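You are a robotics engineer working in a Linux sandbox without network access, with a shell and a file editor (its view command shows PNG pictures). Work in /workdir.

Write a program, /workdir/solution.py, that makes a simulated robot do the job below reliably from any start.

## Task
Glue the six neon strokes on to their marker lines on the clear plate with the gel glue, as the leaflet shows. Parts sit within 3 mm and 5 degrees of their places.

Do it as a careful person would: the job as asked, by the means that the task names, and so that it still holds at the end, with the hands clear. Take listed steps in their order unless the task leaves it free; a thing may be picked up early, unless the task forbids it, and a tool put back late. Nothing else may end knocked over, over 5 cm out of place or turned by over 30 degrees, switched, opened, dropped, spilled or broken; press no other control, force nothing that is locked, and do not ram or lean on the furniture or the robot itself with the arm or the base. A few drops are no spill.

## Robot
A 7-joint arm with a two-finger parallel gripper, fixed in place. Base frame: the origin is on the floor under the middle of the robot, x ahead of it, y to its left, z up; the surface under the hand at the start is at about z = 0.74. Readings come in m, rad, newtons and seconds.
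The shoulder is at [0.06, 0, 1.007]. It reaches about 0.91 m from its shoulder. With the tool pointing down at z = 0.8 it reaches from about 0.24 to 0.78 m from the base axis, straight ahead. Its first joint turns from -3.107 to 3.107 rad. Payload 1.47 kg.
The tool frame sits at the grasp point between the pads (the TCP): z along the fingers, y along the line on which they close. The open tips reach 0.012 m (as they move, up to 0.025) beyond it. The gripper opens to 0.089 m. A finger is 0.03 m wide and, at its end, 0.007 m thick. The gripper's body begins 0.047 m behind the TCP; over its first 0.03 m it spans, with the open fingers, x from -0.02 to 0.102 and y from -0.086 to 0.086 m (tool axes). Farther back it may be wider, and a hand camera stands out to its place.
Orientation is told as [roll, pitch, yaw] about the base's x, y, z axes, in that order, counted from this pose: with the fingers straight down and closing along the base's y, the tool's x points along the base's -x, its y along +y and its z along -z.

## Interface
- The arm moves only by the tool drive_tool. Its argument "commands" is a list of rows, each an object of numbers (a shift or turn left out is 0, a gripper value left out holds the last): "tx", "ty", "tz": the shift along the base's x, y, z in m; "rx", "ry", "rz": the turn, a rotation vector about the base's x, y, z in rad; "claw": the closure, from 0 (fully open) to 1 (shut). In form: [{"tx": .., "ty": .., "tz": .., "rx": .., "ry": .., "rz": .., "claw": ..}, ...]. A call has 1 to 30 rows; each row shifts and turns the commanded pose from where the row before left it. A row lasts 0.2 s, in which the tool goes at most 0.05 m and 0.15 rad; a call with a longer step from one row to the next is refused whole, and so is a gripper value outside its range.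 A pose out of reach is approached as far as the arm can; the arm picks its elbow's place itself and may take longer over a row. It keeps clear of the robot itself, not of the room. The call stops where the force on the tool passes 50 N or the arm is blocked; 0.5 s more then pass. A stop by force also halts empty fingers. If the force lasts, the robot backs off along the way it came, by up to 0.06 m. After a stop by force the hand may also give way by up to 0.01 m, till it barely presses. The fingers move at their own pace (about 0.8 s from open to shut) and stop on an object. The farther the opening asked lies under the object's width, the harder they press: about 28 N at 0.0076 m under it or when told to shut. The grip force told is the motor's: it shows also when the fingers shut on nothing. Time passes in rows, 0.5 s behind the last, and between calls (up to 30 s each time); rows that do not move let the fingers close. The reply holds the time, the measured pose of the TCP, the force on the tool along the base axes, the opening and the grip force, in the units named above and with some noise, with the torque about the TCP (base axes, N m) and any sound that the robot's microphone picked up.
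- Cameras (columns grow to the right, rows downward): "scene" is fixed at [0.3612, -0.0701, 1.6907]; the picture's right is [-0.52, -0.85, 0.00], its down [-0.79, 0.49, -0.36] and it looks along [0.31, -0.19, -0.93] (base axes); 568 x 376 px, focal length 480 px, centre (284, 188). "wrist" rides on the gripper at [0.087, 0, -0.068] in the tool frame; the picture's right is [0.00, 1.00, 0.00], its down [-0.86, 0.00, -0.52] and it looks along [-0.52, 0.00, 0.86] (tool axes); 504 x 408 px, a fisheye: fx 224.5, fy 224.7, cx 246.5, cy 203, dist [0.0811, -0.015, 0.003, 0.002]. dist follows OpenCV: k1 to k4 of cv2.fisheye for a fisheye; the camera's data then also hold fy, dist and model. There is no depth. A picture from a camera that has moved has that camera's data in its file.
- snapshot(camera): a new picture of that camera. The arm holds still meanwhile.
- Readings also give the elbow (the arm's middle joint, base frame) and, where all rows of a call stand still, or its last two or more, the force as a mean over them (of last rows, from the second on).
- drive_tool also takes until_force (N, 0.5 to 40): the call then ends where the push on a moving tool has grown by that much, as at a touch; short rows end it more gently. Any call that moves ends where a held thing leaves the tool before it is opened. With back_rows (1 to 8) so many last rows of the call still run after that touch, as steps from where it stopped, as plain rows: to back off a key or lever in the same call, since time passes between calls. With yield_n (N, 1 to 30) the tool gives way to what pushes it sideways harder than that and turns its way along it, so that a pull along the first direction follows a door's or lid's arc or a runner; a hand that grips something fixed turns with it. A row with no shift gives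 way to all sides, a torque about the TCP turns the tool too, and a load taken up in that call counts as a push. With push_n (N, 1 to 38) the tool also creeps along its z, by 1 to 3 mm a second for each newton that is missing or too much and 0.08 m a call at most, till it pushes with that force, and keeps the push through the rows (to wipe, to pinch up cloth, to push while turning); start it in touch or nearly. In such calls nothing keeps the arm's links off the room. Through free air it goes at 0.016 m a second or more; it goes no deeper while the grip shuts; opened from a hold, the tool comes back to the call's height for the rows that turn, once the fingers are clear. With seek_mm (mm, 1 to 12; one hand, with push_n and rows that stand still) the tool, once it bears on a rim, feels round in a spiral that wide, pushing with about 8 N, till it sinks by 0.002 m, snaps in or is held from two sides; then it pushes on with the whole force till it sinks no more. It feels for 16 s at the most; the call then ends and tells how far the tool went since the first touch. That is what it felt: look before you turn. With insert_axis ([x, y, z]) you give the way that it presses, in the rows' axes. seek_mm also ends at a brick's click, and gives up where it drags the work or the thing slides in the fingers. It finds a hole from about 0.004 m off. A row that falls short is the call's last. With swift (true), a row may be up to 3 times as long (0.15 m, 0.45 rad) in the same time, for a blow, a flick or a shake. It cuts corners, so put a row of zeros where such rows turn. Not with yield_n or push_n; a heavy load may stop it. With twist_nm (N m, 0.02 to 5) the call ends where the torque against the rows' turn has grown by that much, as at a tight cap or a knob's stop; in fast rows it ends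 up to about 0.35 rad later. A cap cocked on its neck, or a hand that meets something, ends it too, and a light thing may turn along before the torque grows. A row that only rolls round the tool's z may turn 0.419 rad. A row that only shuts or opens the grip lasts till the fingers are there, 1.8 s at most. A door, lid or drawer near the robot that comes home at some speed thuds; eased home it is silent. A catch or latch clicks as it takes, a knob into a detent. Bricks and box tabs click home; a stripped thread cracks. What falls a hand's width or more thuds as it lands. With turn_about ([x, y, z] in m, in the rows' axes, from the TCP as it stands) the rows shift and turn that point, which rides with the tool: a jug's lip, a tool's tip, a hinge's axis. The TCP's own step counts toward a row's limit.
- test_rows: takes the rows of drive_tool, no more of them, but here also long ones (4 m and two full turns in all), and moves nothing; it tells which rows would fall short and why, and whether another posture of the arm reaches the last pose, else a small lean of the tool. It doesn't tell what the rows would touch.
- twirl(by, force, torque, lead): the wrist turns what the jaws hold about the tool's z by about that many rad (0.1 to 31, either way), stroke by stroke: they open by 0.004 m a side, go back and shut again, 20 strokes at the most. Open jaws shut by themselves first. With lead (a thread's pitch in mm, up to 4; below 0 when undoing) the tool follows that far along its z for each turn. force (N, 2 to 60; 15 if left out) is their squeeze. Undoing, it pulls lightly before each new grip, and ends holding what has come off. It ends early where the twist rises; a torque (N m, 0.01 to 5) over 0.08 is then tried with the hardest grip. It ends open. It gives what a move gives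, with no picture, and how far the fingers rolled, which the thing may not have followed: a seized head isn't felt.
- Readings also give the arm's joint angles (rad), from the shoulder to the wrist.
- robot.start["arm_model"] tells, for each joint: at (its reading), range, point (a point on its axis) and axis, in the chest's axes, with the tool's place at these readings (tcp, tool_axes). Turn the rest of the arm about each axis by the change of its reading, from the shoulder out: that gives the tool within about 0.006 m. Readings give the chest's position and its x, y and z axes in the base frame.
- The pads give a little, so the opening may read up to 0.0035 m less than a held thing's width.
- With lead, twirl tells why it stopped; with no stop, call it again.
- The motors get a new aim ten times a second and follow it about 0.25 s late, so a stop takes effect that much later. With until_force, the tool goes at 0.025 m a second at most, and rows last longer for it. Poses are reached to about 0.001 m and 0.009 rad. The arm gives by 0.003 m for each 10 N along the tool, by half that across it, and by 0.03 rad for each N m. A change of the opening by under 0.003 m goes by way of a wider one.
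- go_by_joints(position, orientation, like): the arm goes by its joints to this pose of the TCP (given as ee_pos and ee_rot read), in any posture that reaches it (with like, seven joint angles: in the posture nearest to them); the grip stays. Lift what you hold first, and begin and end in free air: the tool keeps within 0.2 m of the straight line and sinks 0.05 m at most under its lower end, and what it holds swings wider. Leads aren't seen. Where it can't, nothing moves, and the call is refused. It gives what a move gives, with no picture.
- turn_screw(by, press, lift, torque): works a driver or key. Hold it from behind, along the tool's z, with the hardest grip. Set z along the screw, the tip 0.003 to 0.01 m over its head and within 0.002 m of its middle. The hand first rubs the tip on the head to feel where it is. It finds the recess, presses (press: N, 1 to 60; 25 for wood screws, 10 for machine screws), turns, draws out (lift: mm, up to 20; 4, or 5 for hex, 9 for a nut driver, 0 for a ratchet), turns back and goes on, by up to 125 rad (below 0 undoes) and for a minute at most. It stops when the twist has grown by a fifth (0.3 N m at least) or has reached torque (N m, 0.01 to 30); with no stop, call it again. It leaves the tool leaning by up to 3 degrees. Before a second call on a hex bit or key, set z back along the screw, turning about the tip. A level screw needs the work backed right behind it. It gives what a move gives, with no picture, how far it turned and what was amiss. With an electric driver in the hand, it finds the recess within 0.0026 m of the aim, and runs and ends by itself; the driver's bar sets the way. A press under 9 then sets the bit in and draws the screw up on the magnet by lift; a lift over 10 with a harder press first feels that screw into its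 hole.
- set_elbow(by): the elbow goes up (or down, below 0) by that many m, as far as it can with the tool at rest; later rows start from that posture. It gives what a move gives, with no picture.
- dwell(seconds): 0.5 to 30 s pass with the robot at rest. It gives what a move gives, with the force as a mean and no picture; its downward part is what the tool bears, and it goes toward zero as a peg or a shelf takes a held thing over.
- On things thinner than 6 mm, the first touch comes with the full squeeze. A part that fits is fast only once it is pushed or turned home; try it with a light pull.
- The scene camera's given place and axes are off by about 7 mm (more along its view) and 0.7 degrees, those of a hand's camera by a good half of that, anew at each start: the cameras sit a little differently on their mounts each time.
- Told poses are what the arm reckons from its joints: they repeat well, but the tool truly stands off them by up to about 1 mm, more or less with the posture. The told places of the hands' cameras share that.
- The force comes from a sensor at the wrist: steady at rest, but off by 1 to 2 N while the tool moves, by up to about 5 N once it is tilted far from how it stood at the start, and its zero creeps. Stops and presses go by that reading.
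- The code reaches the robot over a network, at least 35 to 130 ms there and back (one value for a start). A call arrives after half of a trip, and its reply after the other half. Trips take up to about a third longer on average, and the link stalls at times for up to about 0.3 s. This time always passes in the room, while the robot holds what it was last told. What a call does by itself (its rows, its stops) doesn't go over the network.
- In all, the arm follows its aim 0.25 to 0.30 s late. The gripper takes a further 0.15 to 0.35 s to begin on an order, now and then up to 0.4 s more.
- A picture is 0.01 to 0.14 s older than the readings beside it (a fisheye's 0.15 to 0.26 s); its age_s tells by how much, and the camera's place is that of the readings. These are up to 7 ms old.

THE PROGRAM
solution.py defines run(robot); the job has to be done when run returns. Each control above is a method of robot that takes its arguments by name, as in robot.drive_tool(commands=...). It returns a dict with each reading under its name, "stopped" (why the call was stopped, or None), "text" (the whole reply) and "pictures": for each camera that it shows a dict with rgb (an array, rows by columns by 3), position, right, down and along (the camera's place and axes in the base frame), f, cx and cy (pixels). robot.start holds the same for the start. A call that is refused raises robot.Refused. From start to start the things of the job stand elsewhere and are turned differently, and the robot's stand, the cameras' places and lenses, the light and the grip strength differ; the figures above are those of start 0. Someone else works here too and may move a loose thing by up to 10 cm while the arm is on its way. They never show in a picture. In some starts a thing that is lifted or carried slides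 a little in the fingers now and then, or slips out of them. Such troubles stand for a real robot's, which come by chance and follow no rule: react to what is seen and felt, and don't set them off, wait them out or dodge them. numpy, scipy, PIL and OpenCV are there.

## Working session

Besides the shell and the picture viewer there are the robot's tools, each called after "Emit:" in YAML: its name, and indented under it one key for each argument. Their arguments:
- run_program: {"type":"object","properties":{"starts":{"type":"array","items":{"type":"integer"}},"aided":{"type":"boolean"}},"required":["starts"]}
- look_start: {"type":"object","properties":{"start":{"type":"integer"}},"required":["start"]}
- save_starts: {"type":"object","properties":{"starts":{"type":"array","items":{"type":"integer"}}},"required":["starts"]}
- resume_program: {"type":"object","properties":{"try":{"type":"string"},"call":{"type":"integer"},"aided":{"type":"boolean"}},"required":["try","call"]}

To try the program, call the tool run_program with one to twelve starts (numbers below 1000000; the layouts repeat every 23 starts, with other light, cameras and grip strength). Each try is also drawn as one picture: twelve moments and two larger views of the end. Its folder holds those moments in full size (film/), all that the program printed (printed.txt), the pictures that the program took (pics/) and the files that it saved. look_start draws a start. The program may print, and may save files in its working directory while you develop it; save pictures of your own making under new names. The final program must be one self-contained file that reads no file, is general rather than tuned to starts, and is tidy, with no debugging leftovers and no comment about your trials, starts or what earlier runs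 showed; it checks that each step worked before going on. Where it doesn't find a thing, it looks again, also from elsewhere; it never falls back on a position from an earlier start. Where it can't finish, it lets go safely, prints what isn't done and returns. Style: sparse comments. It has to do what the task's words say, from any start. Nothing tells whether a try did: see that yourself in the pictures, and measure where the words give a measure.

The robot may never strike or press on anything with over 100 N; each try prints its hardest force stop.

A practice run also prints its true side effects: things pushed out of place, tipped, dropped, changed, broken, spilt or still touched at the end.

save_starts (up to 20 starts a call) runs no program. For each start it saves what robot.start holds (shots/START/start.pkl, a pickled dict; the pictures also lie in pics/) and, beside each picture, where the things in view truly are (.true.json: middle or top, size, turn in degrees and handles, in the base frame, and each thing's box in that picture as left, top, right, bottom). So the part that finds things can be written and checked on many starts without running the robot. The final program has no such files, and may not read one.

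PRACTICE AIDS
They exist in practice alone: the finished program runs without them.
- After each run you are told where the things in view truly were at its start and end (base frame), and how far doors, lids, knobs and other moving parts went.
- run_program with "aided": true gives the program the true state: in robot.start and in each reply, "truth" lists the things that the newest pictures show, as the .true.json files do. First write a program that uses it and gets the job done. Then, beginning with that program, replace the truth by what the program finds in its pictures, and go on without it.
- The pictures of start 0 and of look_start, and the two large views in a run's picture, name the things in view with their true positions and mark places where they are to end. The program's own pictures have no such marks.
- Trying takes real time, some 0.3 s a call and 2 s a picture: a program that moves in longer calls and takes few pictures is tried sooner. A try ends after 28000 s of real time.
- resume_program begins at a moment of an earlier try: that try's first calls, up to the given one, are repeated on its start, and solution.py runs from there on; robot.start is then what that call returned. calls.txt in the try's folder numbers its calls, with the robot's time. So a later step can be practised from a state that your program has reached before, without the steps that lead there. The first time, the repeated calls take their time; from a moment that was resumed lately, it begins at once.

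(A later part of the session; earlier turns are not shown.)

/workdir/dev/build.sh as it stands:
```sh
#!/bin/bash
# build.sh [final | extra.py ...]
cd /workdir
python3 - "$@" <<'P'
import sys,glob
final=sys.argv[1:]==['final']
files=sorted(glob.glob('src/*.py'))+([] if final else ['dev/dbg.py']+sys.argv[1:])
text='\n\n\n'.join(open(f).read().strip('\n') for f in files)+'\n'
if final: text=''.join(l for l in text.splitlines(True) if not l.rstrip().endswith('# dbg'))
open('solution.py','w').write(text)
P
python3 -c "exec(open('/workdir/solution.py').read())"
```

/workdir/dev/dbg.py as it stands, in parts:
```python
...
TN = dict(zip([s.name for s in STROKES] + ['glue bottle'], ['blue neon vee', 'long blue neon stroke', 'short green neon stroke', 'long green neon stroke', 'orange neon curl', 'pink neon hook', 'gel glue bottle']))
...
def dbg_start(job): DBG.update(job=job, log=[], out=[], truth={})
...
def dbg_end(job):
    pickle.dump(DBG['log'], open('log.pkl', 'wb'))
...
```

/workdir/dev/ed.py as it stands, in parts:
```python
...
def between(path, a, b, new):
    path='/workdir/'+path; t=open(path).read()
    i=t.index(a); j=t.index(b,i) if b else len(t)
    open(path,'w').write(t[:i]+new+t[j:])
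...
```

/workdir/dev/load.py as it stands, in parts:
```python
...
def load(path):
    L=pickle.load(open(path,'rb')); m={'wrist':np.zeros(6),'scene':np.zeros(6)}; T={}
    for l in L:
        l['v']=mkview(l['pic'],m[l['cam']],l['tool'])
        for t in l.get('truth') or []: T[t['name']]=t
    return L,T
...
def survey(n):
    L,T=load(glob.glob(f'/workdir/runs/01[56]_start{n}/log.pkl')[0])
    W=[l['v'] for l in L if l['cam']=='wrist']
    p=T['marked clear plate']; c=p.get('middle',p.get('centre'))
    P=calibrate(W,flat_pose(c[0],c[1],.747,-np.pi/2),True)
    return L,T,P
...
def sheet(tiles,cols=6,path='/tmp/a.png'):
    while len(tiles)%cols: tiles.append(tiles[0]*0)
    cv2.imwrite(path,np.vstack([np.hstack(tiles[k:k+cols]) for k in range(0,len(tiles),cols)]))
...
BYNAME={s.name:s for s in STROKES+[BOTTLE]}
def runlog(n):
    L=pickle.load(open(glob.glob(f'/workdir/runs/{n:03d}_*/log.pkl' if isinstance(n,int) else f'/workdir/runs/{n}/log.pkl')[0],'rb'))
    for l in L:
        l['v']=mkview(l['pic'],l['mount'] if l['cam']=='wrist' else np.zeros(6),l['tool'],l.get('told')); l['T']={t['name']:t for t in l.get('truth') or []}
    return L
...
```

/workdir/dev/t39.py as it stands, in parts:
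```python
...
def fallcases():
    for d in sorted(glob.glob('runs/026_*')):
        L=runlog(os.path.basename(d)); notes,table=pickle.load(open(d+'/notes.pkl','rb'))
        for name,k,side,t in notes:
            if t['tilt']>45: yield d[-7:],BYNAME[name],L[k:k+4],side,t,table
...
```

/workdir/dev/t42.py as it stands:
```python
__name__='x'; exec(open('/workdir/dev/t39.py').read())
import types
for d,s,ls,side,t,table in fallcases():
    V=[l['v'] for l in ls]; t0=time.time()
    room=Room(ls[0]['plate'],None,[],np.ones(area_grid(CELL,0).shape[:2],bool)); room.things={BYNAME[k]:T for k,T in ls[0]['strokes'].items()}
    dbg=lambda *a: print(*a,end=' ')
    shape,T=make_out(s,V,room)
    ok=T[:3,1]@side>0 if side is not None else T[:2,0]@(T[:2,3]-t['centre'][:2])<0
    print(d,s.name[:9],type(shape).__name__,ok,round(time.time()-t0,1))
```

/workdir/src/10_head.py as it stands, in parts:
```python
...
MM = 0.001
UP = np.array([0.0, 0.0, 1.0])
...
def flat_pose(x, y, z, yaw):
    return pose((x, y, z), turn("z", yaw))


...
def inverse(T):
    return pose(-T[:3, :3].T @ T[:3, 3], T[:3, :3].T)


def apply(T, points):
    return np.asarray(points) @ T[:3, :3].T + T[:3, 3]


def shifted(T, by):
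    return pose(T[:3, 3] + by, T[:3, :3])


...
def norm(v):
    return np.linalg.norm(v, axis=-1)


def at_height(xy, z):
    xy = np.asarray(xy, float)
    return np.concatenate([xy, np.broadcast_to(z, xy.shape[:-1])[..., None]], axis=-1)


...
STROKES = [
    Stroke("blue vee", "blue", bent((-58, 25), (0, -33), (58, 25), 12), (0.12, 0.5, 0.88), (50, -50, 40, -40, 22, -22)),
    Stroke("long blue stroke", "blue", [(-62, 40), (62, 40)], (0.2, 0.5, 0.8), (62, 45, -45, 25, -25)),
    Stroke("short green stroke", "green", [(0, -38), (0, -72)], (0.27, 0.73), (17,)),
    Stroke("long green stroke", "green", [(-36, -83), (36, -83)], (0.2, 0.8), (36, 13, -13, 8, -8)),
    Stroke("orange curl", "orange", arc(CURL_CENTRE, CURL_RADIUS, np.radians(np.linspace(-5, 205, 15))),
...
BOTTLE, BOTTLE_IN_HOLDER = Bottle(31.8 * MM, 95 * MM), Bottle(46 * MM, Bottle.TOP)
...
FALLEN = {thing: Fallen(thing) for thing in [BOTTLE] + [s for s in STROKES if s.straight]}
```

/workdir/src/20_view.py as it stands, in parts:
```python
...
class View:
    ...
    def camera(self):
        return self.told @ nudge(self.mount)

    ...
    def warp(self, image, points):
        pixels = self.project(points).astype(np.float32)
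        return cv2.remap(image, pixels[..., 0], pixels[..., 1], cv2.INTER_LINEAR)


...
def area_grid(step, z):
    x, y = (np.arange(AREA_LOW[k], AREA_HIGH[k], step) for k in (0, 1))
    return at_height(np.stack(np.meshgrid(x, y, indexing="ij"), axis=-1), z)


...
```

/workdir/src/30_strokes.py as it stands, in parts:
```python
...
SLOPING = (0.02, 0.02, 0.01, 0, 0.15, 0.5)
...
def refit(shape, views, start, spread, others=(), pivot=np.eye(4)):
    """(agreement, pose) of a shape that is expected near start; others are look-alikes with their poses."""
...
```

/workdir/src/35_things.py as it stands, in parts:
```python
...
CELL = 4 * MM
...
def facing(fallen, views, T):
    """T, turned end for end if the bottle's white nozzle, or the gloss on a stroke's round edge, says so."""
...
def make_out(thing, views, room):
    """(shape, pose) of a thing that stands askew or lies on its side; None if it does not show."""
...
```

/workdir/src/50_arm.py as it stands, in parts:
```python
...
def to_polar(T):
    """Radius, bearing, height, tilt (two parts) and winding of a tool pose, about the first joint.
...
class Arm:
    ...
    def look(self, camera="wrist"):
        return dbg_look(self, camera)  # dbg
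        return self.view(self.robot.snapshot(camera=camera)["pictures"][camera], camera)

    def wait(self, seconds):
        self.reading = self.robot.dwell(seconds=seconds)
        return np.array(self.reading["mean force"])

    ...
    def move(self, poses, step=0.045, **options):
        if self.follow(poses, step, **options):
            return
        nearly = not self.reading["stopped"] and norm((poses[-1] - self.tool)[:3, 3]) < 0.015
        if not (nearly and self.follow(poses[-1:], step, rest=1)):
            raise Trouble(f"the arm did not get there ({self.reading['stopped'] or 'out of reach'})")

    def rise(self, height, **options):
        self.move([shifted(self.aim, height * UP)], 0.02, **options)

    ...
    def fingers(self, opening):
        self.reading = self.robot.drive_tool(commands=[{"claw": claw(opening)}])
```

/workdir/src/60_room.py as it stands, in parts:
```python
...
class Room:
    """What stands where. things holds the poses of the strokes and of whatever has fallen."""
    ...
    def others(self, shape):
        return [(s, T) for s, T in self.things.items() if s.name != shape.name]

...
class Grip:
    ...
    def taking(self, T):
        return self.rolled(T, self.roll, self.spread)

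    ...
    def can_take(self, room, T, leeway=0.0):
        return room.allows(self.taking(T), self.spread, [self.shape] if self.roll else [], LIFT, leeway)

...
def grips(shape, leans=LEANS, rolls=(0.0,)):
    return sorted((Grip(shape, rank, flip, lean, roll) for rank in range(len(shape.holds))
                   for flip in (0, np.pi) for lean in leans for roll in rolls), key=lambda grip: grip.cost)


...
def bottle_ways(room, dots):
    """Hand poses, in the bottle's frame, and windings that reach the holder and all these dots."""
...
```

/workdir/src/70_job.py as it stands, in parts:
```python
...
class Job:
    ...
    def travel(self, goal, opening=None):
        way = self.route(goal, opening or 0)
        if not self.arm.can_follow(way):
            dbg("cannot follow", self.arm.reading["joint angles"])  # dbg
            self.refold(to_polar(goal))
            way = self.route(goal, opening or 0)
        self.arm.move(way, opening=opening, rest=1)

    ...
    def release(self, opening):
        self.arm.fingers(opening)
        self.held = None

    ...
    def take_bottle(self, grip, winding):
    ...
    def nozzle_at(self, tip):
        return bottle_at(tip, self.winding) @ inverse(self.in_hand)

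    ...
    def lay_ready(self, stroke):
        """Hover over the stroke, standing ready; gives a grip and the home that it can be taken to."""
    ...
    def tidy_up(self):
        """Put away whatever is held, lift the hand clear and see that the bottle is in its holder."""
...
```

```bash
cd /workdir; cat dev/t39.py dev/load.py dev/t41.py; dev/build.sh; python3 dev/t42.py
```

```text
exec(open('/workdir/dev/load.py').read())
import os,sys,time
def fallcases():
    for d in sorted(glob.glob('runs/026_*')):
        L=runlog(os.path.basename(d)); notes,table=pickle.load(open(d+'/notes.pkl','rb'))
        for name,k,side,t in notes:
            if t['tilt']>45: yield d[-7:],BYNAME[name],L[k:k+4],side,t,table
if __name__=='__main__':
  tiles=[]
  for d,s,ls,side,t,table in fallcases():
    F=FALLEN[s]; V=[l['v'] for l in ls]; t0=time.time()
    seen=[x for v in V for x in sightings(F,v,table) if norm(x[1][:2,3]-t['centre'][:2])<.05]
    if not seen: print(d,s.name,'none'); continue
    sc,T=max(seen,key=lambda x:x[0]); res=[]
    if side is not None and T[:3,1]@side<0: T=T@flat_pose(0,0,0,np.pi)
    if side is None and T[:2,0]@(T[:2,3]-t['centre'][:2])>0: T=T@flat_pose(0,0,0,np.pi)
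    for flip in (0,np.pi):
        a,X=refit(F,V,T@flat_pose(0,0,0,flip),ANYHOW)
        O=[outline_near(F,v,X,[]) for v in V]; g=np.concatenate([o.gaps(F,X)[~o.doubtful] for o in O if o]); g=g[abs(g)<3*MM]*1000
        res.append((round(a,2),round(np.abs(g-np.median(g)).mean(),3),show(inverse(flat_pose(*T[:2,3],table,yaw_of(T)+flip))@X)[2:5]))
        if not flip: X0=X
    print(d,s.name[:9],np.round([x[0] for x in seen],2),*res[0],'|',*res[1],round(time.time()-t0,1))
    if s.name.startswith(sys.argv[1]): tiles+=[tile(v,F,X0,size=330) for v in V]
  sheet(tiles[:16],4)
import glob,pickle,numpy as np
for f in sorted(glob.glob('/workdir/src/*.py')): exec(compile(open(f).read(),f,'exec'))
np.set_printoptions(precision=2,suppress=True,linewidth=170)
def load(path):
    L=pickle.load(open(path,'rb')); m={'wrist':np.zeros(6),'scene':np.zeros(6)}; T={}
    for l in L:
        l['v']=mkview(l['pic'],m[l['cam']],l['tool'])
        for t in l.get('truth') or []: T[t['name']]=t
    return L,T
TN=dict(zip([s.name for s in STROKES],['blue neon vee','long blue neon stroke','short green neon stroke','long green neon stroke','orange neon curl','pink neon hook']))
def true_pose(s,t):
    c=np.array(t.get('middle',t.get('centre'))); yaw=np.radians(t['turn'] if 'turn' in t else t['yaw'])
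    k=s.skin([0.0])[:,:2]; bb=(k.min(0)+k.max(0))/2
    return flat_pose(c[0],c[1],c[2]-0.008,yaw)@pose(at_height(-bb,0))
def survey(n):
    L,T=load(glob.glob(f'/workdir/runs/01[56]_start{n}/log.pkl')[0])
    W=[l['v'] for l in L if l['cam']=='wrist']
    p=T['marked clear plate']; c=p.get('middle',p.get('centre'))
    P=calibrate(W,flat_pose(c[0],c[1],.747,-np.pi/2),True)
    return L,T,P
def tile(v,s,S,extra=(),size=250,outline=None):
    px=v.project(apply(S,s.core)); c=(px.min(0)+px.max(0))/2; h=max((px.max(0)-px.min(0)).max()/2+24,22); k=size/2/h
    M=np.array([[k,0,size/2-k*c[0]],[0,k,size/2-k*c[1]]]); im=cv2.warpAffine(v.rgb[...,::-1].copy(),M,(size,size),flags=cv2.INTER_CUBIC)
    g=np.stack(np.meshgrid(np.arange(size),np.arange(size)),-1).reshape(-1,2); g=(g-M[:,2])/k
    for X,col in [(S,(0,0,255))]+[(e,(0,255,255)) for e in extra]:
        m=(s.gaps(apply(inverse(X),v.camera[:3,3]),v.rays(g)@X[:3,:3])<0).reshape(size,size).astype(np.uint8)
        cv2.drawContours(im,cv2.findContours(m,cv2.RETR_LIST,cv2.CHAIN_APPROX_NONE)[0],-1,col,1)
    if outline is not None:
        for q in outline: cv2.circle(im,tuple(np.int32(q*k+M[:,2]+.5)),1,(255,255,255),-1)
    return im[::-1,::-1].copy()
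def sheet(tiles,cols=6,path='/tmp/a.png'):
    while len(tiles)%cols: tiles.append(tiles[0]*0)
    cv2.imwrite(path,np.vstack([np.hstack(tiles[k:k+cols]) for k in range(0,len(tiles),cols)]))
import json
from PIL import Image
def picview(f,mount,C):
    d=json.load(open(f[:-4]+'.json')); d['rgb']=np.array(Image.open(f).convert('RGB')); v=mkview(d,mount,None); v.tool=v.told@inverse(C); return v
def show(T): return np.r_[T[:3,3]*1000,np.degrees(Rotation.from_matrix(T[:3,:3]).as_rotvec())].round(1)

def make_room(n):
    L,T,P=survey(n); W=[l['v'] for l in L if l['cam']=='wrist']
    R=Room(P,find(BOTTLE_IN_HOLDER,W,.752),find_leaflets(W,P),bare_table(W))
    for s in STROKES: R.things[s]=true_pose(s,T[TN[s.name]])
    R.note_clutter(); return R
BYNAME={s.name:s for s in STROKES+[BOTTLE]}
def runlog(n):
    L=pickle.load(open(glob.glob(f'/workdir/runs/{n:03d}_*/log.pkl' if isinstance(n,int) else f'/workdir/runs/{n}/log.pkl')[0],'rb'))
    for l in L:
        l['v']=mkview(l['pic'],l['mount'] if l['cam']=='wrist' else np.zeros(6),l['tool'],l.get('told')); l['T']={t['name']:t for t in l.get('truth') or []}
    return L
def recal(d,dz=0):
    import re
    L=runlog(d); level=float(re.search(r'level ([\d.]+)',open(f'/workdir/runs/{d}/out.txt').read())[1])+dz
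    W=[l for l in L if l['cam']=='wrist']; m=W[10]['mount'].copy(); M=inverse(W[0]['tool'])@W[0]['v'].told
    for l in W: l['v']=mkview(l['pic'],m,l['tool']); l['v'].told=l['tool']@M
    P=W[10]['plate'].copy(); P[2,3]=level
    return L,calibrate([l['v'] for l in W[:10]],P,True)
def centre(s,T):
    k=s.skin([0.0])[:,:2]; return apply(T,np.r_[(k.min(0)+k.max(0))/2,.008])
def cases(*kinds):
    for d,kind,name,l,P in pickle.load(open('/tmp/cases.pkl','rb')):
        if kind in kinds:
            l['v']=mkview(l['pic'],l['mount'],l['tool']); l['v'].told=l['told']; yield d,kind,BYNAME.get(name),l,P

_View=View
def mkview(pic,mount,tool,told=None):
    v=_View(pic,told_place(pic) if told is None else told,mount); v.tool=tool; return v

def dbg(*a): print('  dbg',*a)
__name__='x'; exec(open('/workdir/dev/t39.py').read())
from scipy.ndimage import gaussian_filter1d
C=[]
for d,s,ls,side,t,table in fallcases():
    F=FALLEN[s]; V=[l['v'] for l in ls]
    sc,T=max([x for v in V for x in sightings(F,v,table) if norm(x[1][:2,3]-t['centre'][:2])<.05],key=lambda x:x[0])
    if side is not None and T[:3,1]@side<0: T=T@flat_pose(0,0,0,np.pi)
    if side is None and T[:2,0]@(T[:2,3]-t['centre'][:2])>0: T=T@flat_pose(0,0,0,np.pi)
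    T=refit(F,V,T,(0.02,0.02,0.01,0,0.15,0.5))[1]; C.append((d,s,V,T,t))
y=np.arange(-7,7.01,.5)*MM
for d,s,V,T,t in C:
    F=FALLEN[s]
    if s is BOTTLE: continue
    g=at_height(np.stack(np.meshgrid(np.linspace(-.4,.4,25)*F.length,y),-1),8*MM); A=[];B=[];K=[]
    for v in V:
        p=np.log(v.warp(v.rgb.astype(np.float32),apply(T,g)).mean(1)+8).mean(1)
        r=-np.gradient(np.gradient(p))*4; 
        A.append(r[(y>2.4*MM)&(y<5.6*MM)].max()-r[(y<-2.4*MM)&(y>-5.6*MM)].max())
        B.append(p[(y>3.9*MM)&(y<6.1*MM)].mean()-p[(y<-3.9*MM)&(y>-6.1*MM)].mean())
        q=np.gradient(p); K.append(q[(y>1.4*MM)&(y<4.1*MM)].mean()+q[(y<-1.4*MM)&(y>-4.1*MM)].mean())
    print(d,s.name[:9],np.array(A),round(sum(A),2),np.array(B),round(sum(B),2),np.array(K)*10,round(sum(K)*10,2))
rows=[]
for d,s,V,T,t in C:
    if s is not BOTTLE: continue
    g=at_height(np.stack(np.meshgrid(np.linspace(-.075,.075,340),np.linspace(.03,-.03,136)),-1),12.7*MM)
    rows+=[v.warp(v.rgb,apply(T,g))[...,::-1] for v in V]
sheet(rows,4)
made out [np.float64(0.99), np.float64(0.09)] [400.3 -83.1 740.8   0.1  -0.1 123.7] start10 long blue Fallen True 0.7
made out [np.float64(0.98), np.float64(0.08)] [ 382.3 -326.8  740.    -0.5    0.9   51.4] start10 short gre Fallen True 0.6
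made out [np.float64(0.98), np.float64(0.08)] [ 530.6 -524.5  740.2   -0.7    0.   168.9] start10 long gree Fallen True 0.7
made out [np.float64(0.92)] [ 646.8 -355.4  741.    -0.2    0.4   47.1] start10 glue bott Fallen True 0.5
made out [np.float64(0.99), np.float64(0.04)] [ 469.9 -119.9  741.    -0.2    0.1  124. ] start12 long blue Fallen True 0.7
made out [np.float64(0.96), np.float64(0.14)] [ 463.6 -187.7  741.     0.    -0.    -1.3] start12 short gre Fallen True 0.6
made out [np.float64(0.82)] [ 687.9 -131.2  747.9    0.4   -0.5   84.2] start12 glue bott Fallen False 0.5
made out [np.float64(0.99), np.float64(0.03)] [451.9  24.2 740.4  -0.1   0.1  99.7] _start2 long blue Fallen True 0.7
made out [np.float64(0.98), np.float64(0.09)] [ 472.  -406.8  739.     0.    -0.1   49.2] _start2 short gre Fallen True 0.6
made out [np.float64(0.99), np.float64(0.08)] [ 722.  -225.3  738.9    0.1   -0.1   76.1] _start2 long gree Fallen False 0.6
made out [np.float64(0.76)] [ 626.4 -333.5  739.     1.    -1.    88.5] _start2 glue bott Fallen True 0.5
made out [np.float64(0.99), np.float64(0.04)] [369.5 -92.5 740.5   0.   -0.2  -3. ] _start5 long blue Fallen True 0.7
made out [np.float64(0.99), np.float64(0.11)] [ 420.4 -188.6  740.5   -0.3    0.1  154.4] _start5 short gre Fallen True 0.6
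made out [np.float64(0.88)] [ 632.  -315.6  740.5    0.2   -0.6   33. ] _start5 glue bott Fallen True 0.5
made out [np.float64(0.89), np.float64(0.13)] [344.8  62.6 739.7   0.2  -0.  151.4] _start6 long blue Fallen True 0.7
made out [np.float64(0.99), np.float64(0.2)] [ 398.5 -163.9  740.    -0.1    0.3   31.8] _start6 short gre Fallen True 0.6
made out [np.float64(0.91)] [581.5 -83.2 747.1  -0.4   0.3 107.3] _start6 glue bott Fallen True 0.5
made out [np.float64(0.99), np.float64(0.16)] [582.2 -80.7 739.6   0.1  -0.2  40.6] _start7 short gre Fallen True 0.6
made out [np.float64(0.98), np.float64(0.15)] [ 522.1 -515.2  740.    -0.3    0.3   77.9] _start7 long gree Fallen True 0.6
made out [np.float64(0.91)] [ 618.1 -371.4  739.5    0.2   -0.4   53.8] _start7 glue bott Fallen True 0.5
```

```bash
cd /workdir; cat > dev/t43.py <<'E'
__name__='x'; exec(open('/workdir/dev/t39.py').read())
rows=[]
for d,s,ls,side,t,table in fallcases():
    if s is not BOTTLE: continue
    V=[l['v'] for l in ls]
    room=Room(ls[0]['plate'],None,[],np.ones(area_grid(CELL,0).shape[:2],bool)); room.things={BYNAME[k]:T for k,T in ls[0]['strokes'].items()}
    shape,T=make_out(s,V,room); print(d,t['centre'],t['tilt'],t.get('size'))
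    g=at_height(np.stack(np.meshgrid(np.linspace(-.075,.075,300),np.linspace(.03,-.03,120)),-1),12.7*MM)
    rows+=[v.warp(v.rgb,apply(T,g))[...,::-1] for v in V]
sheet(rows,4)
E
python3 dev/t43.py
```

```text
  dbg made out [np.float64(0.92)] [ 646.8 -355.4  741.    -0.2    0.4   47.1]
start10 [0.658, -0.343, 0.753] 90 [0.026, 0.026, 0.097]
  dbg made out [np.float64(0.82)] [ 687.9 -131.2  747.9    0.4   -0.5   84.2]
start12 [0.686, -0.147, 0.76] 90 [0.026, 0.026, 0.097]
  dbg made out [np.float64(0.76)] [ 626.4 -333.5  739.     1.    -1.    88.5]
_start2 [0.627, -0.318, 0.753] 90 [0.026, 0.026, 0.097]
  dbg made out [np.float64(0.88)] [ 632.  -315.6  740.5    0.2   -0.6   33. ]
_start5 [0.645, -0.307, 0.753] 90 [0.026, 0.026, 0.097]
  dbg made out [np.float64(0.91)] [581.5 -83.2 747.1  -0.4   0.3 107.3]
_start6 [0.587, -0.099, 0.76] 90 [0.026, 0.026, 0.097]
  dbg made out [np.float64(0.91)] [ 618.1 -371.4  739.5    0.2   -0.4   53.8]
_start7 [0.627, -0.359, 0.753] 90 [0.026, 0.026, 0.097]
```

View /tmp/a.png

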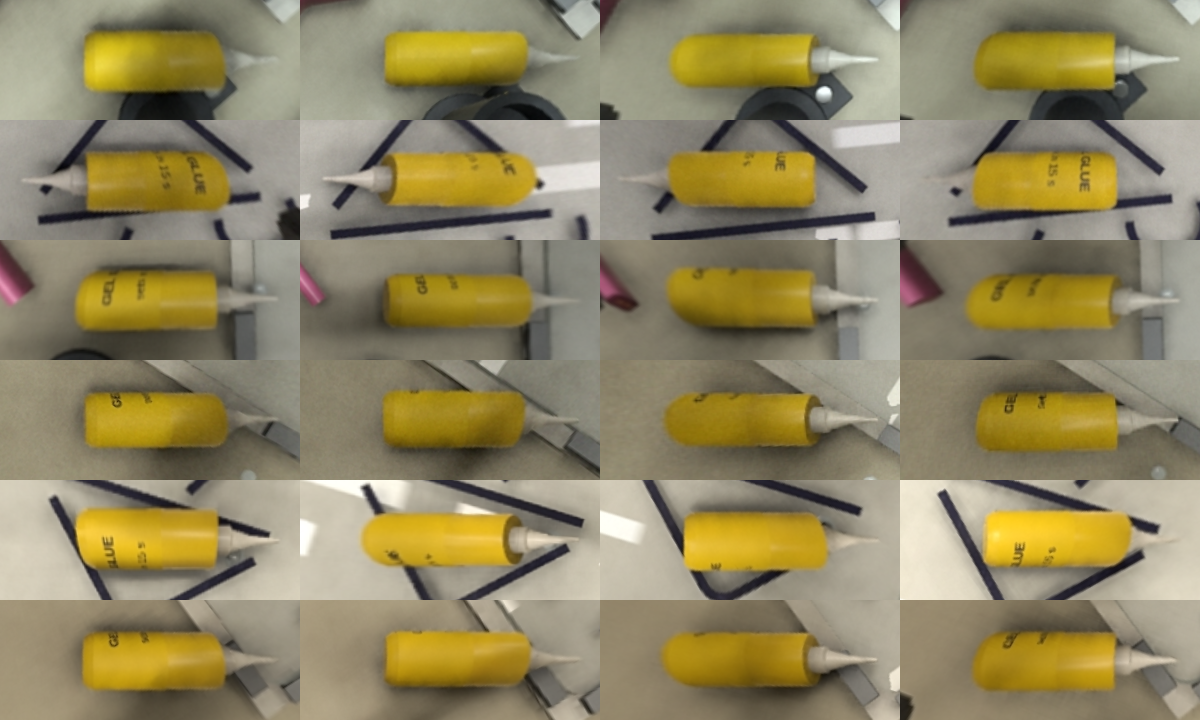

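```bash
cd /workdir; cat > dev/t44.py <<'E'
__name__='x'; exec(open('/workdir/dev/t39.py').read())
dbg=lambda *a:0
for d,s,ls,side,t,table in fallcases():
    V=[l['v'] for l in ls]; F=FALLEN[s]
    room=Room(ls[0]['plate'],None,[],np.ones(area_grid(CELL,0).shape[:2],bool)); room.things={BYNAME[k]:T for k,T in ls[0]['strokes'].items()}
    shape,T=make_out(s,V,room)
    ok=T[:3,1]@side>0 if side is not None else T[:2,0]@(T[:2,3]-t['centre'][:2])<0
    if not ok: T=T@flat_pose(0,0,0,np.pi)
    out=[]
    for P in (T,T@flat_pose(0,0,0,np.pi)):
        if s is BOTTLE:
            sc=[]
            for v in V:
                g=at_height(np.stack(np.meshgrid(F.length/2+np.arange(8,27,2)*MM,np.arange(-6,6.1,.5)*MM),-1),F.half)
                a=np.log(v.warp(v.rgb+np.float32(8),apply(P,g))).mean(2)
                gr=np.minimum(np.abs(np.diff(a,axis=0)),.05).sum(0)
                sc.append(np.median(gr))
            out.append(np.array(sc))
        else:
            P=refit(F,V,P,SLOPING,room.others(s))[1]; sc=[]
            for view in V:
                face = np.meshgrid(np.linspace(-0.4, 0.4, 25) * F.length, np.arange(1.5, 6.6, 0.5) * MM)
                strip = view.warp(view.rgb + np.float32(8), apply(P, at_height(np.stack(face, axis=-1), F.height)))
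                across = np.log(strip.mean(1)).mean(1)
                sc.append((2 * across[2:-2] - across[:-4] - across[4:]).max())
            out.append(np.array(sc))
    print(d,s.name[:9],out[0],out[1],round(out[0].sum()-out[1].sum(),2))
E
python3 dev/t44.py
```

```text
start10 long blue [0.06 0.1  0.31 0.09] [0.09 0.07 0.01 0.06] 0.32
start10 short gre [0.35 0.09 0.07 0.09] [-0.    0.05  0.08  0.  ] 0.47
start10 long gree [0.1  0.29 0.09 0.07] [ 0.04 -0.    0.11  0.1 ] 0.31
start10 glue bott [0.46 0.56 0.64 0.72] [0.07 0.08 0.07 0.08] 2.09
start12 long blue [0.03 0.06 0.23 0.08] [ 0.06  0.08 -0.    0.04] 0.22
start12 short gre [0.1  0.03 0.21 0.22] [ 0.   0.1  0.  -0. ] 0.45
start12 glue bott [0.77 0.84 0.48 0.37] [0.43 0.23 0.75 0.32] 0.72
_start2 long blue [0.19 0.08 0.05 0.17] [0.01 0.04 0.07 0.  ] 0.38
_start2 short gre [0.04 0.05 0.1  0.04] [ 0.11  0.   -0.    0.06] 0.05
_start2 long gree [0.03 0.06 0.09 0.  ] [0.1  0.   0.   0.09] -0.0
_start2 glue bott [0.75 0.55 0.81 0.77] [0.13 0.29 0.11 0.15] 2.2
_start5 long blue [0.19 0.28 0.1  0.12] [0.01 0.02 0.14 0.03] 0.48
_start5 short gre [0.18 0.16 0.1  0.11] [0.   0.   0.14 0.07] 0.32
_start5 glue bott [0.7  0.63 0.82 0.64] [0.2  0.17 0.16 0.18] 2.08
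_start6 long blue [0.04 0.16 0.22 0.09] [0.06 0.1  0.   0.09] 0.25
_start6 short gre [0.2  0.1  0.09 0.33] [ 0.    0.08  0.01 -0.  ] 0.63
_start6 glue bott [0.73 0.8  0.51 0.56] [0.09 0.05 0.09 0.14] 2.22
_start7 short gre [0.11 0.21 0.11 0.05] [ 0.12 -0.    0.09  0.14] 0.14
_start7 long gree [0.06 0.09 0.23 0.12] [0.1  0.05 0.   0.02] 0.33
_start7 glue bott [0.64 0.58 0.91 0.78] [0.09 0.08 0.08 0.07] 2.59
```

```bash
cd /workdir; cat > dev/t45.py <<'E'
__name__='x'; exec(open('/workdir/dev/t39.py').read())
dbg=lambda *a:0
rows=[]
for d,s,ls,side,t,table in fallcases():
    if s is BOTTLE: continue
    V=[l['v'] for l in ls]; F=FALLEN[s]
    room=Room(ls[0]['plate'],None,[],np.ones(area_grid(CELL,0).shape[:2],bool)); room.things={BYNAME[k]:T for k,T in ls[0]['strokes'].items()}
    shape,T=make_out(s,V,room)
    if T[:3,1]@side<0: T=T@flat_pose(0,0,0,np.pi)
    T=refit(F,V,T,SLOPING,room.others(s))[1]
    y,z=np.meshgrid(np.linspace(-.012,.012,144),np.linspace(.012,-.004,96)); tl=[]
    for e in (-1,1):
        g=apply(T,np.stack([y*0+e*F.length/2,y,z],-1))
        c=[apply(inverse(T),v.camera[:3,3]) for v in V]; sc=[(e*p[0]-F.length/2)/norm(p) for p in c]
        for k in np.argsort(sc)[::-1][:2]:
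            im=V[k].warp(V[k].rgb,g)[...,::-1].copy(); cv2.putText(im,f'{sc[k]:.2f}',(0,10),0,.4,(0,0,0)); tl.append(im)
    rows+=tl
sheet(rows,8)
E
python3 dev/t45.py
```

```text
(no output)
```

View /tmp/a.png

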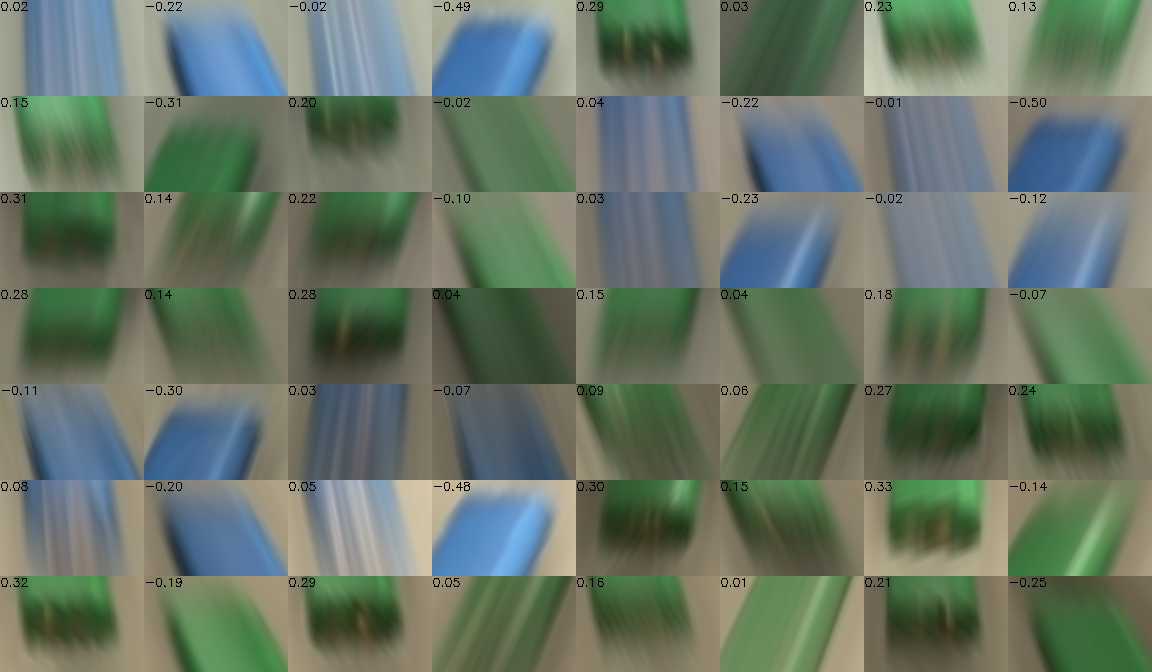

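```bash
cd /workdir; python3 - <<'E'
exec(open('/workdir/dev/ed.py').read())
between(G,'def facing(','def make_out(','''def facing(fallen, views, T):
    """T, turned end for end if the edges of the bottle's nozzle, or the gloss on a stroke's round side, say so."""
    def strip(P, view, image, x, y, z):
        return view.warp(image, apply(P, at_height(np.stack(np.meshgrid(x, y), axis=-1), z)))

    def nozzle(P, view):
        shade = strip(P, view, view.shade, fallen.length / 2 + np.arange(8, 27, 2) * MM,
                      np.arange(-6, 6.1, 0.5) * MM, fallen.half)
        off_the_lines = cv2.erode(shade, np.ones((9, 1)))[1:] > 0.4
        return np.median((np.minimum(np.abs(np.diff(np.log(shade + 0.05), axis=0)), 0.05) * off_the_lines).sum(0))

    def gloss(P, view):
        face = strip(P, view, view.rgb + np.float32(8), np.linspace(-0.4, 0.4, 25) * fallen.length,
                     np.arange(1.5, 6.6, 0.5) * MM, fallen.height)
        across = np.log(face.mean(1)).mean(1)
        return (2 * across[2:-2] - across[:-4] - across[4:]).max()

    sign = nozzle if fallen.thing is BOTTLE else gloss
    dbg("facing", [np.array([sign(P, view) for view in views]) for P in (T, T @ flat_pose(0, 0, 0, np.pi))])  # dbg
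    return max((T, T @ flat_pose(0, 0, 0, np.pi)), key=lambda P: sum(sign(P, view) for view in views))


''')
E
cat dev/ed.py; python3 dev/t42.py | grep -i "bott\|False" | cut -c1-260; dev/build.sh
```

```text
def sub(path, old, new):
    path='/workdir/'+path; t=open(path).read()
    assert t.count(old)==1, (path, t.count(old), old[:70])
    open(path,'w').write(t.replace(old,new))
def between(path, a, b, new):
    path='/workdir/'+path; t=open(path).read()
    i=t.index(a); j=t.index(b,i) if b else len(t)
    open(path,'w').write(t[:i]+new+t[j:])
H,V,S,G,A,R,J=('src/'+n+'.py' for n in ('10_head','20_view','30_strokes','35_things','50_arm','60_room','70_job'))
made out [np.float64(0.92)] [ 646.8 -355.4  741.    -0.2    0.4   47.1] facing [array([0.38, 0.54, 0.63, 0.72]), array([0.05, 0.06, 0.05, 0.05])] start10 glue bott Fallen True 0.5
made out [np.float64(0.82)] [ 687.9 -131.2  747.9    0.4   -0.5   84.2] facing [array([0.35, 0.19, 0.29, 0.28]), array([0.49, 0.59, 0.48, 0.32])] start12 glue bott Fallen True 0.5
made out [np.float64(0.99), np.float64(0.08)] [ 722.  -225.3  738.9    0.1   -0.1   76.1] facing [array([0.1 , 0.  , 0.  , 0.09], dtype=float32), array([0.02, 0.05, 0.08, 0.  ], dtype=float32)] _start2 long gree Fallen False 0.6
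made out [np.float64(0.76)] [ 626.4 -333.5  739.     1.    -1.    88.5] facing [array([0.66, 0.53, 0.76, 0.76]), array([0.11, 0.28, 0.11, 0.16])] _start2 glue bott Fallen True 0.5
made out [np.float64(0.88)] [ 632.  -315.6  740.5    0.2   -0.6   33. ] facing [array([0.66, 0.61, 0.8 , 0.6 ]), array([0.1 , 0.1 , 0.09, 0.1 ])] _start5 glue bott Fallen True 0.5
made out [np.float64(0.91)] [581.5 -83.2 747.1  -0.4   0.3 107.3] facing [array([0.09, 0.04, 0.07, 0.09]), array([0.38, 0.73, 0.51, 0.26])] _start6 glue bott Fallen True 0.5
made out [np.float64(0.91)] [ 618.1 -371.4  739.5    0.2   -0.4   53.8] facing [array([0.65, 0.63, 0.65, 0.78]), array([0.05, 0.05, 0.06, 0.05])] _start7 glue bott Fallen True 0.5
```

```bash
cd /workdir; cat > dev/exp_fall.py <<'E'
import traceback
def truth_of(job, thing):
    for cam in ('wrist', 'scene'):
        t = [t for t in job.arm.robot.snapshot(camera=cam)['truth'] if t['name'] == TN[thing.name]]
        if t: return t[0]
    return dict(tilt=None, centre=None)
def attempt(job, f):
    for k in range(4):
        try:
            job.tidy_up(); return f()
        except Trouble as e:
            dbg('TROUBLE', e); job.arm.look(); job.arm.look('scene')
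def run(robot):
    job = Job(robot); dbg_start(job); job.survey(); arm, room = job.arm, job.room
    rng = np.random.default_rng(int(room.plate[0, 3] * 1e5))
    try:
        if 'bottle' in WHAT:
            grip, winding = next(bottle_ways(room, [room.plate[:3, 3]]))
            job.take_bottle(grip, winding); share = rng.uniform(0.3, 1.0)
            job.travel(job.nozzle_at(room.holder[:3, 3] * (1 - share) + room.plate[:3, 3] * share + 0.05 * UP)); job.release(0.06); arm.wait(3)
            t = truth_of(job, BOTTLE); dbg('==== dropped', t['tilt'], t['centre'])
            attempt(job, lambda: 0)
            t = truth_of(job, BOTTLE); dbg('RESULT bottle', room.bottle_home, t['tilt'], t['centre'], room.holder[:3, 3])
        for s in STROKES[1:4] if 'strokes' in WHAT else []:
            T = room.things[s]
            g = next((g for g in sorted(grips(s), key=lambda g: g.cost) if g.cost == 0 and g.can_take(room, T)), None)
            if g is None: continue
            P = shifted(g.taking(T), 7 * MM * UP); job.travel(shifted(P, 0.04 * UP), 0.03); arm.move([P], 0.02)
            side = P[:3, 1] * rng.choice([-1, 1]); arm.move([shifted(P, side * 0.02)], 0.01); arm.fingers(0.05); arm.rise(0.04)
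            t = truth_of(job, s); dbg('==== toppled', s.name, t['tilt'], side)
            if t['tilt'] < 45: continue
            way = attempt(job, lambda: job.lay_ready(s))
            t = truth_of(job, s); dbg('RESULT', s.name, bool(way), t['tilt'])
    except Exception as e: dbg('ERROR', traceback.format_exc()[-700:])
    dbg_end(job)
E
echo "WHAT='strokes'" > dev/w_strokes.py; echo "WHAT='bottle'" > dev/w_bottle.py; dev/build.sh dev/exp_fall.py dev/w_strokes.py
```

```text
(no output)
```

Emit:
run_program:
  starts: [10,12,5]
  aided: true

```text
start 10: the program ran to its end; ended at 265 s after 210 calls; force stops 0; side effects: none; picture: runs/027_start10/film.png
truly, at the start (base frame, m): blue neon vee middle [0.494, 0.079, 0.748], turned 55.0 degrees; long blue neon stroke middle [0.392, -0.088, 0.748], turned -56.0 degrees; short green neon stroke middle [0.391, -0.333, 0.748], turned -38.0 degrees; long green neon stroke middle [0.533, -0.513, 0.748], turned -11.0 degrees; orange neon curl middle [0.64, 0.051, 0.748], turned -131.0 degrees; pink neon hook middle [0.581, -0.388, 0.748], turned 47.0 degrees; new module middle [0.52, 0.275, 0.749], turned -84.0 degrees; scrap tray middle [0.645, 0.235, 0.752], turned -90.0 degrees
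truly, at the end (base frame, m): blue neon vee middle [0.494, 0.079, 0.748], turned 55.0 degrees; long blue neon stroke middle [0.421, -0.454, 0.748], turned 60.0 degrees; short green neon stroke middle [0.399, -0.34, 0.744], turned 142.0 degrees; long green neon stroke middle [0.579, -0.45, 0.748], turned 0.0 degrees; orange neon curl middle [0.64, 0.051, 0.748], turned -131.0 degrees; pink neon hook middle [0.581, -0.388, 0.748], turned 47.0 degrees; gel glue bottle middle [0.685, -0.375, 0.8], turned -90.0 degrees; green neon reel middle [0.845, -0.625, 0.758], turned -84.0 degrees; marked clear plate middle [0.57, -0.18, 0.745], turned -90.0 degrees; cocktail sign leaflet middle [0.825, -0.191, 0.873], turned -87.0 degrees

start 12: the program ran to its end; ended at 155 s after 110 calls; force stops 0; side effects: none; picture: runs/027_start12/film.png
truly, at the start (base frame, m): blue neon vee middle [0.683, 0.136, 0.748], turned 75.0 degrees; long blue neon stroke middle [0.461, -0.125, 0.748], turned -56.0 degrees; short green neon stroke middle [0.463, -0.198, 0.748], turned -91.0 degrees; long green neon stroke middle [0.682, -0.431, 0.748], turned -176.0 degrees; orange neon curl middle [0.497, 0.078, 0.748], turned 51.0 degrees; pink neon hook middle [0.591, -0.409, 0.748], turned -142.0 degrees; marked clear plate middle [0.67, -0.13, 0.745], turned -90.0 degrees; new module middle [0.62, 0.325, 0.749], turned -84.0 degrees
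truly, at the end (base frame, m): blue neon vee middle [0.683, 0.136, 0.748], turned 75.0 degrees; long blue neon stroke middle [0.445, -0.318, 0.748], turned 120.0 degrees; short green neon stroke middle [0.418, -0.232, 0.748], turned -73.0 degrees; long green neon stroke middle [0.682, -0.431, 0.748], turned -176.0 degrees; orange neon curl middle [0.497, 0.078, 0.748], turned 51.0 degrees; pink neon hook middle [0.591, -0.409, 0.748], turned -142.0 degrees; marked clear plate middle [0.67, -0.13, 0.745], turned -90.0 degrees; gel glue bottle middle [0.785, -0.325, 0.8], turned -90.0 degrees

start 5: the program ran to its end; ended at 281 s after 202 calls; force stops 0; side effects: cocktail rim is still touched; picture: runs/027_start5/film.png
truly, at the start (base frame, m): blue neon vee middle [0.626, 0.016, 0.748], turned 84.0 degrees; long blue neon stroke middle [0.37, -0.082, 0.748], turned -3.0 degrees; short green neon stroke middle [0.425, -0.178, 0.748], turned -116.0 degrees; long green neon stroke middle [0.708, -0.503, 0.748], turned -8.0 degrees; orange neon curl middle [0.701, 0.046, 0.748], turned -98.0 degrees; pink neon hook middle [0.416, -0.393, 0.748], turned 85.0 degrees; new module middle [0.57, 0.275, 0.749], turned -84.0 degrees; arrow sign board middle [0.62, 0.465, 0.763], turned -90.0 degrees; scrap tray middle [0.695, 0.235, 0.752], turned -90.0 degrees
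truly, at the end (base frame, m): blue neon vee middle [0.626, 0.016, 0.748], turned 84.0 degrees; long blue neon stroke middle [0.41, -0.294, 0.98], turned -85.0 degrees; short green neon stroke middle [0.425, -0.178, 0.748], turned -116.0 degrees; long green neon stroke middle [0.708, -0.503, 0.748], turned -8.0 degrees; orange neon curl middle [0.701, 0.046, 0.748], turned -98.0 degrees; pink neon hook middle [0.416, -0.393, 0.748], turned 85.0 degrees; marked clear plate middle [0.62, -0.18, 0.745], turned -90.0 degrees; gel glue bottle middle [0.735, -0.375, 0.8], turned -90.0 degrees
solution.py:714: RuntimeWarning: divide by zero encountered in log
  across = np.log(face.mean(1)).mean(1)
solution.py:715: RuntimeWarning: invalid value encountered in subtract
  return (2 * across[2:-2] - across[:-4] - across[4:]).max()
```

```bash
cd /workdir; for d in runs/027_*; do echo "# $d"; cut -c1-200 $d/out.txt | sed 's/np.float64//g; s/, dtype=float32//g; s/  */ /g'; done
```

```text
# runs/027_start10
 44.0 p9 level 0.7468 fit 0.7477 [-0.01 0.15 0.01]
 45.5 p9 survey [ 570.3 -180.1 746.8 -0. -0. -90. ] found 6 leaflets [[722.3, -184.1, 2.0], [750.3, 235.9, -7.0]] mount [ 3.24 2.42 4.81 -3. 6.17 8.48]
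 56.7 p9 ==== toppled long blue stroke 90 [-0.83 -0.55 -0. ]
 59.5 p10 over long blue stroke 0.0 [-0. 1.7 0. ] err [10.5 6.4 3.8] -0 tilt 90 cost 0.0
 97.2 p19 made out [(0.99), (0.09)] [382.7 -94.9 740.3 0. -0. 123.7]
 97.2 p19 facing [array([0.2 , 0.1 , 0.07, 0.11]), array([0.01, 0. , 0.02, 0.01])]
 106.1 p20 over long blue stroke 0.99 [-0.6 -0.5 -0. ] err [ 0.5 -1.1 0.3] tilt 90 cost 1.5
 111.0 p20 took [-0.3 -0.2 -0.6 -0.1 0.2 -0.1] [-1.0, 2.0, 0.4]
 123.6 p21 down [-0.6 0.2 -0.2 0.2 0.3 -0.1] [1.4, -2.4, -1.2]
 142.7 p23 down [-0.4 -0.2 -0.3 0.2 0.1 -0.3] [0.9, 0.1, -0.7]
 145.0 p23 cannot follow [-0.211, 1.272, -1.107, 1.04, -2.635, -1.054, 1.187]
 155.2 p24 over long blue stroke 0.99 [-0.8 0.1 -0.4] err [ 0.3 0.6 -0.2] -0 tilt 0 cost 0.0
 155.2 p24 RESULT long blue stroke True 0
 161.6 p24 ==== toppled short green stroke 90 [ 0.79 -0.62 0. ]
 163.7 p25 over short green stroke 0.0 [-1.5 3.6 -0.5] err [-7.7 10.1 3.8] -1 tilt 90 cost 0.0
 183.3 p30 cannot follow [-0.541, 0.38, -0.29, 1.655, 0.264, 0.857, 2.66]
 190.9 p30 TROUBLE the arm did not get there (out of reach)
 205.1 p37 cannot follow [-0.744, 0.365, -0.056, 1.66, 0.157, 0.841, 2.726]
 211.9 p37 TROUBLE the arm did not get there (out of reach)
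 226.2 p44 cannot follow [-0.78, 0.363, -0.012, 1.66, 0.136, 0.84, 2.738]
 232.8 p44 TROUBLE the arm did not get there (out of reach)
 247.0 p51 cannot follow [-0.759, 0.365, -0.037, 1.658, 0.145, 0.843, 2.728]
 253.7 p51 TROUBLE the arm did not get there (out of reach)
 253.7 p53 RESULT short green stroke False 90
 264.9 p53 ==== toppled long green stroke 0 [-0.19 -0.98 0. ]
# runs/027_start12
 42.8 p9 level 0.7472 fit 0.7468 [0.18 0. 0.23]
 44.1 p9 survey [ 670.7 -130. 747.2 0. 0. -89.9] found 6 leaflets [[850.7, -206.0, 3.0], [862.7, 450.0, -2.0]] mount [-0.02 -0.93 5.99 -1.63 -0.22 -4.59]
 54.5 p9 ==== toppled long blue stroke 90 [-0.83 -0.56 -0. ]
 56.5 p10 over long blue stroke 0.0 [-2.3 1.1 -0.1] err [9.1 8.5 4.2] -0 tilt 90 cost 0.0
 92.1 p19 made out [(0.99), (0.06)] [ 452.3 -131.7 740.5 -0.3 0.2 123.9]
 92.1 p19 facing [array([0.16, 0.08, 0.05, 0.09]), array([0.01, 0.01, 0.02, 0. ])]
 100.8 p20 over long blue stroke 0.99 [-0.1 -0.2 -0. ] err [ 0.6 -0.6 0.5] tilt 90 cost 1.5
 106.2 p20 took [ 0.8 -0.2 0.2 0.2 -0.1 -0.5] [0.3, -0.1, 0.2]
 117.9 p21 down [ 0.2 0.8 0.1 -0.5 -0. 0. ] [0.2, -0.1, 0.3]
 138.4 p23 down [-0. -0.2 -0.9 -0.3 -0.2 0.1] [0.5, -0.2, 0.3]
 142.7 p24 over long blue stroke 0.99 [-0.1 -0.7 0.2] err [-0. -0.4 0.2] 0 tilt 0 cost 0.0
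 142.7 p24 RESULT long blue stroke True 0
 142.7 p24 cannot follow [-0.305, 0.864, -0.702, 1.363, -2.571, -1.121, -0.035]
 155.1 p24 ==== toppled short green stroke 0 [0.04 1. 0. ]
# runs/027_start5
 44.8 p9 level 0.7471 fit 0.7463 [-0.2 0.09 0.05]
 46.2 p9 survey [ 620.2 -180. 747.1 -0. -0. -90. ] found 6 leaflets [[788.2, -276.0, -4.0], [812.2, 316.0, -1.0]] mount [ 1.84 3.66 -0.92 -6.44 2.17 -1.66]
 57.7 p9 ==== toppled long blue stroke 90 [ 0.05 1. -0. ]
 60.5 p10 over long blue stroke 0.0 [-2.3 1.8 0. ] err [ 2.2 -12.2 4.1] 0 tilt 90 cost 0.0
 95.9 p19 made out [0.0, 0.0] [614. -4. 762.1 0. 0. 30. ]
 135.0 p28 made out [(0.18), (0.19)] [557.4 250.9 751.5 14.3 -20.7 -1.7]
 135.0 p28 cannot follow [-2.311, -0.654, 2.279, 1.822, 0.595, 0.951, -3.056]
 172.7 p37 made out [(0.29), (0.44)] [580.4 41.2 777.1 -18.8 -18.5 54.6]
 172.7 p37 TROUBLE the long blue stroke is not to be seen
 207.8 p48 made out [(0.23), (0.17)] [535.6 266. 737.3 11.8 -28.8 -8.1]
 246.8 p57 made out [(0.98), (0.52)] [369.4 -71.1 740.3 -0. -0.1 -3. ]
 246.8 p57 facing [array([ nan, 0.2 , 0.04, 0.23]), array([ nan, 0.02, 0.01, 0.42])]
 254.0 p58 over long blue stroke 0.99 [ 1.3 -0.3 -0. ] err [0.7 0.5 0.3] tilt 90 cost 1.5
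 260.8 p58 took [-0. 0.7 0.3 0. 0.1 0. ] [0.0, 0.0, -1.3]
 270.3 p59 down [ 4.4 -0.3 -0.1 0. 0.1 0.1] [-0.3, 0.8, 0.7]
 278.1 p60 cannot follow [0.279, 1.098, -0.935, 1.482, 2.871, -0.532, -1.583]
 280.8 p60 ERROR n.py", line 938, in refold
 self.reading = self.robot.go_by_joints(
 ~~~~~~~~~~~~~~~~~~~~~~~^
 position=T[:3, 3].tolist(), like=[v[1], 0.2, 0.0, 1.8, 0.0, 1.1, np.pi - v[5]],
 ^^^^^^^^^^^^^^^^^^^^^^^^^^^^^^^^^^^^^^^^^^^^^^^^^^^^^^^^^^^^^^^^^^^^^^^^^^^^^^^
 orientation=Rotation.from_matrix(T[:3, :3] @ DOWN).as_euler("xyz").tolist())
 ^^^^^^^^^^^^^^^^^^^^^^^^^^^^^^^^^^^^^^^^^^^^^^^^^^^^^^^^^^^^^^^^^^^^^^^^^^^^
 ~~~~~~~~~~~~^^
Refused: it found no way there; nothing moved
```

```bash
cd /workdir; grep -n "" runs/027_start10/calls.txt | sed -n '112,140p' | cut -c1-260; cat > dev/t46.py <<'E'
exec(open('/workdir/dev/load.py').read())
L=runlog('027_start10')
for k in range(25,38): print(k,L[k]['cam'],to_polar(L[k]['tool']),L[k]['time'])
E
python3 dev/t46.py
```

```text
112:112 163.7 s drive_tool
113:113 163.7 s snapshot
114:114 164.0 s test_rows
115:115 170.6 s drive_tool
116:116 172.9 s drive_tool
117:117 172.9 s snapshot
118:118 173.0 s test_rows
119:119 176.1 s drive_tool
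120:120 176.2 s snapshot
121:121 176.2 s test_rows
122:122 178.1 s drive_tool
123:123 178.2 s snapshot
124:124 178.3 s test_rows
125:125 180.7 s drive_tool
126:126 180.8 s snapshot
127:127 180.9 s test_rows
128:128 183.3 s drive_tool
129:129 183.4 s snapshot
130:130 184.7 s test_rows
131:131 186.3 s drive_tool
132:132 187.7 s go_by_joints
133:133 190.1 s drive_tool
134:134 190.9 s drive_tool
135:135 191.0 s snapshot
136:136 191.1 s snapshot
137:137 192.0 s drive_tool
138:138 192.0 s test_rows
139:139 194.5 s drive_tool
140:140 194.6 s snapshot
25 wrist [ 0.47 -0.79  0.83 -0.   -0.    4.84] 163.7
26 wrist [ 0.49 -0.8   1.   -0.   -0.    0.3 ] 172.9
27 wrist [ 0.34  0.03  1.   -0.01 -0.    0.3 ] 176.1
28 wrist [ 0.49  0.21  0.97  0.08 -0.29  0.3 ] 178.1
29 wrist [ 0.51 -0.36  0.97  0.09 -0.28  0.3 ] 180.7
30 wrist [ 0.64 -0.76  0.96  0.08 -0.28  0.3 ] 183.3
31 wrist [ 0.71 -0.63  0.91  0.    0.    0.49] 190.9
32 scene [ 0.71 -0.63  0.91  0.    0.    0.49] 190.9
33 wrist [ 0.49 -0.8   1.    0.01 -0.    0.3 ] 194.5
34 wrist [0.34 0.03 1.   0.   0.   0.3 ] 197.7
35 wrist [ 0.49  0.21  0.97  0.09 -0.29  0.3 ] 199.7
36 wrist [ 0.51 -0.36  0.97  0.09 -0.29  0.3 ] 202.3
37 wrist [ 0.64 -0.76  0.97  0.09 -0.28  0.3 ] 205.1
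```

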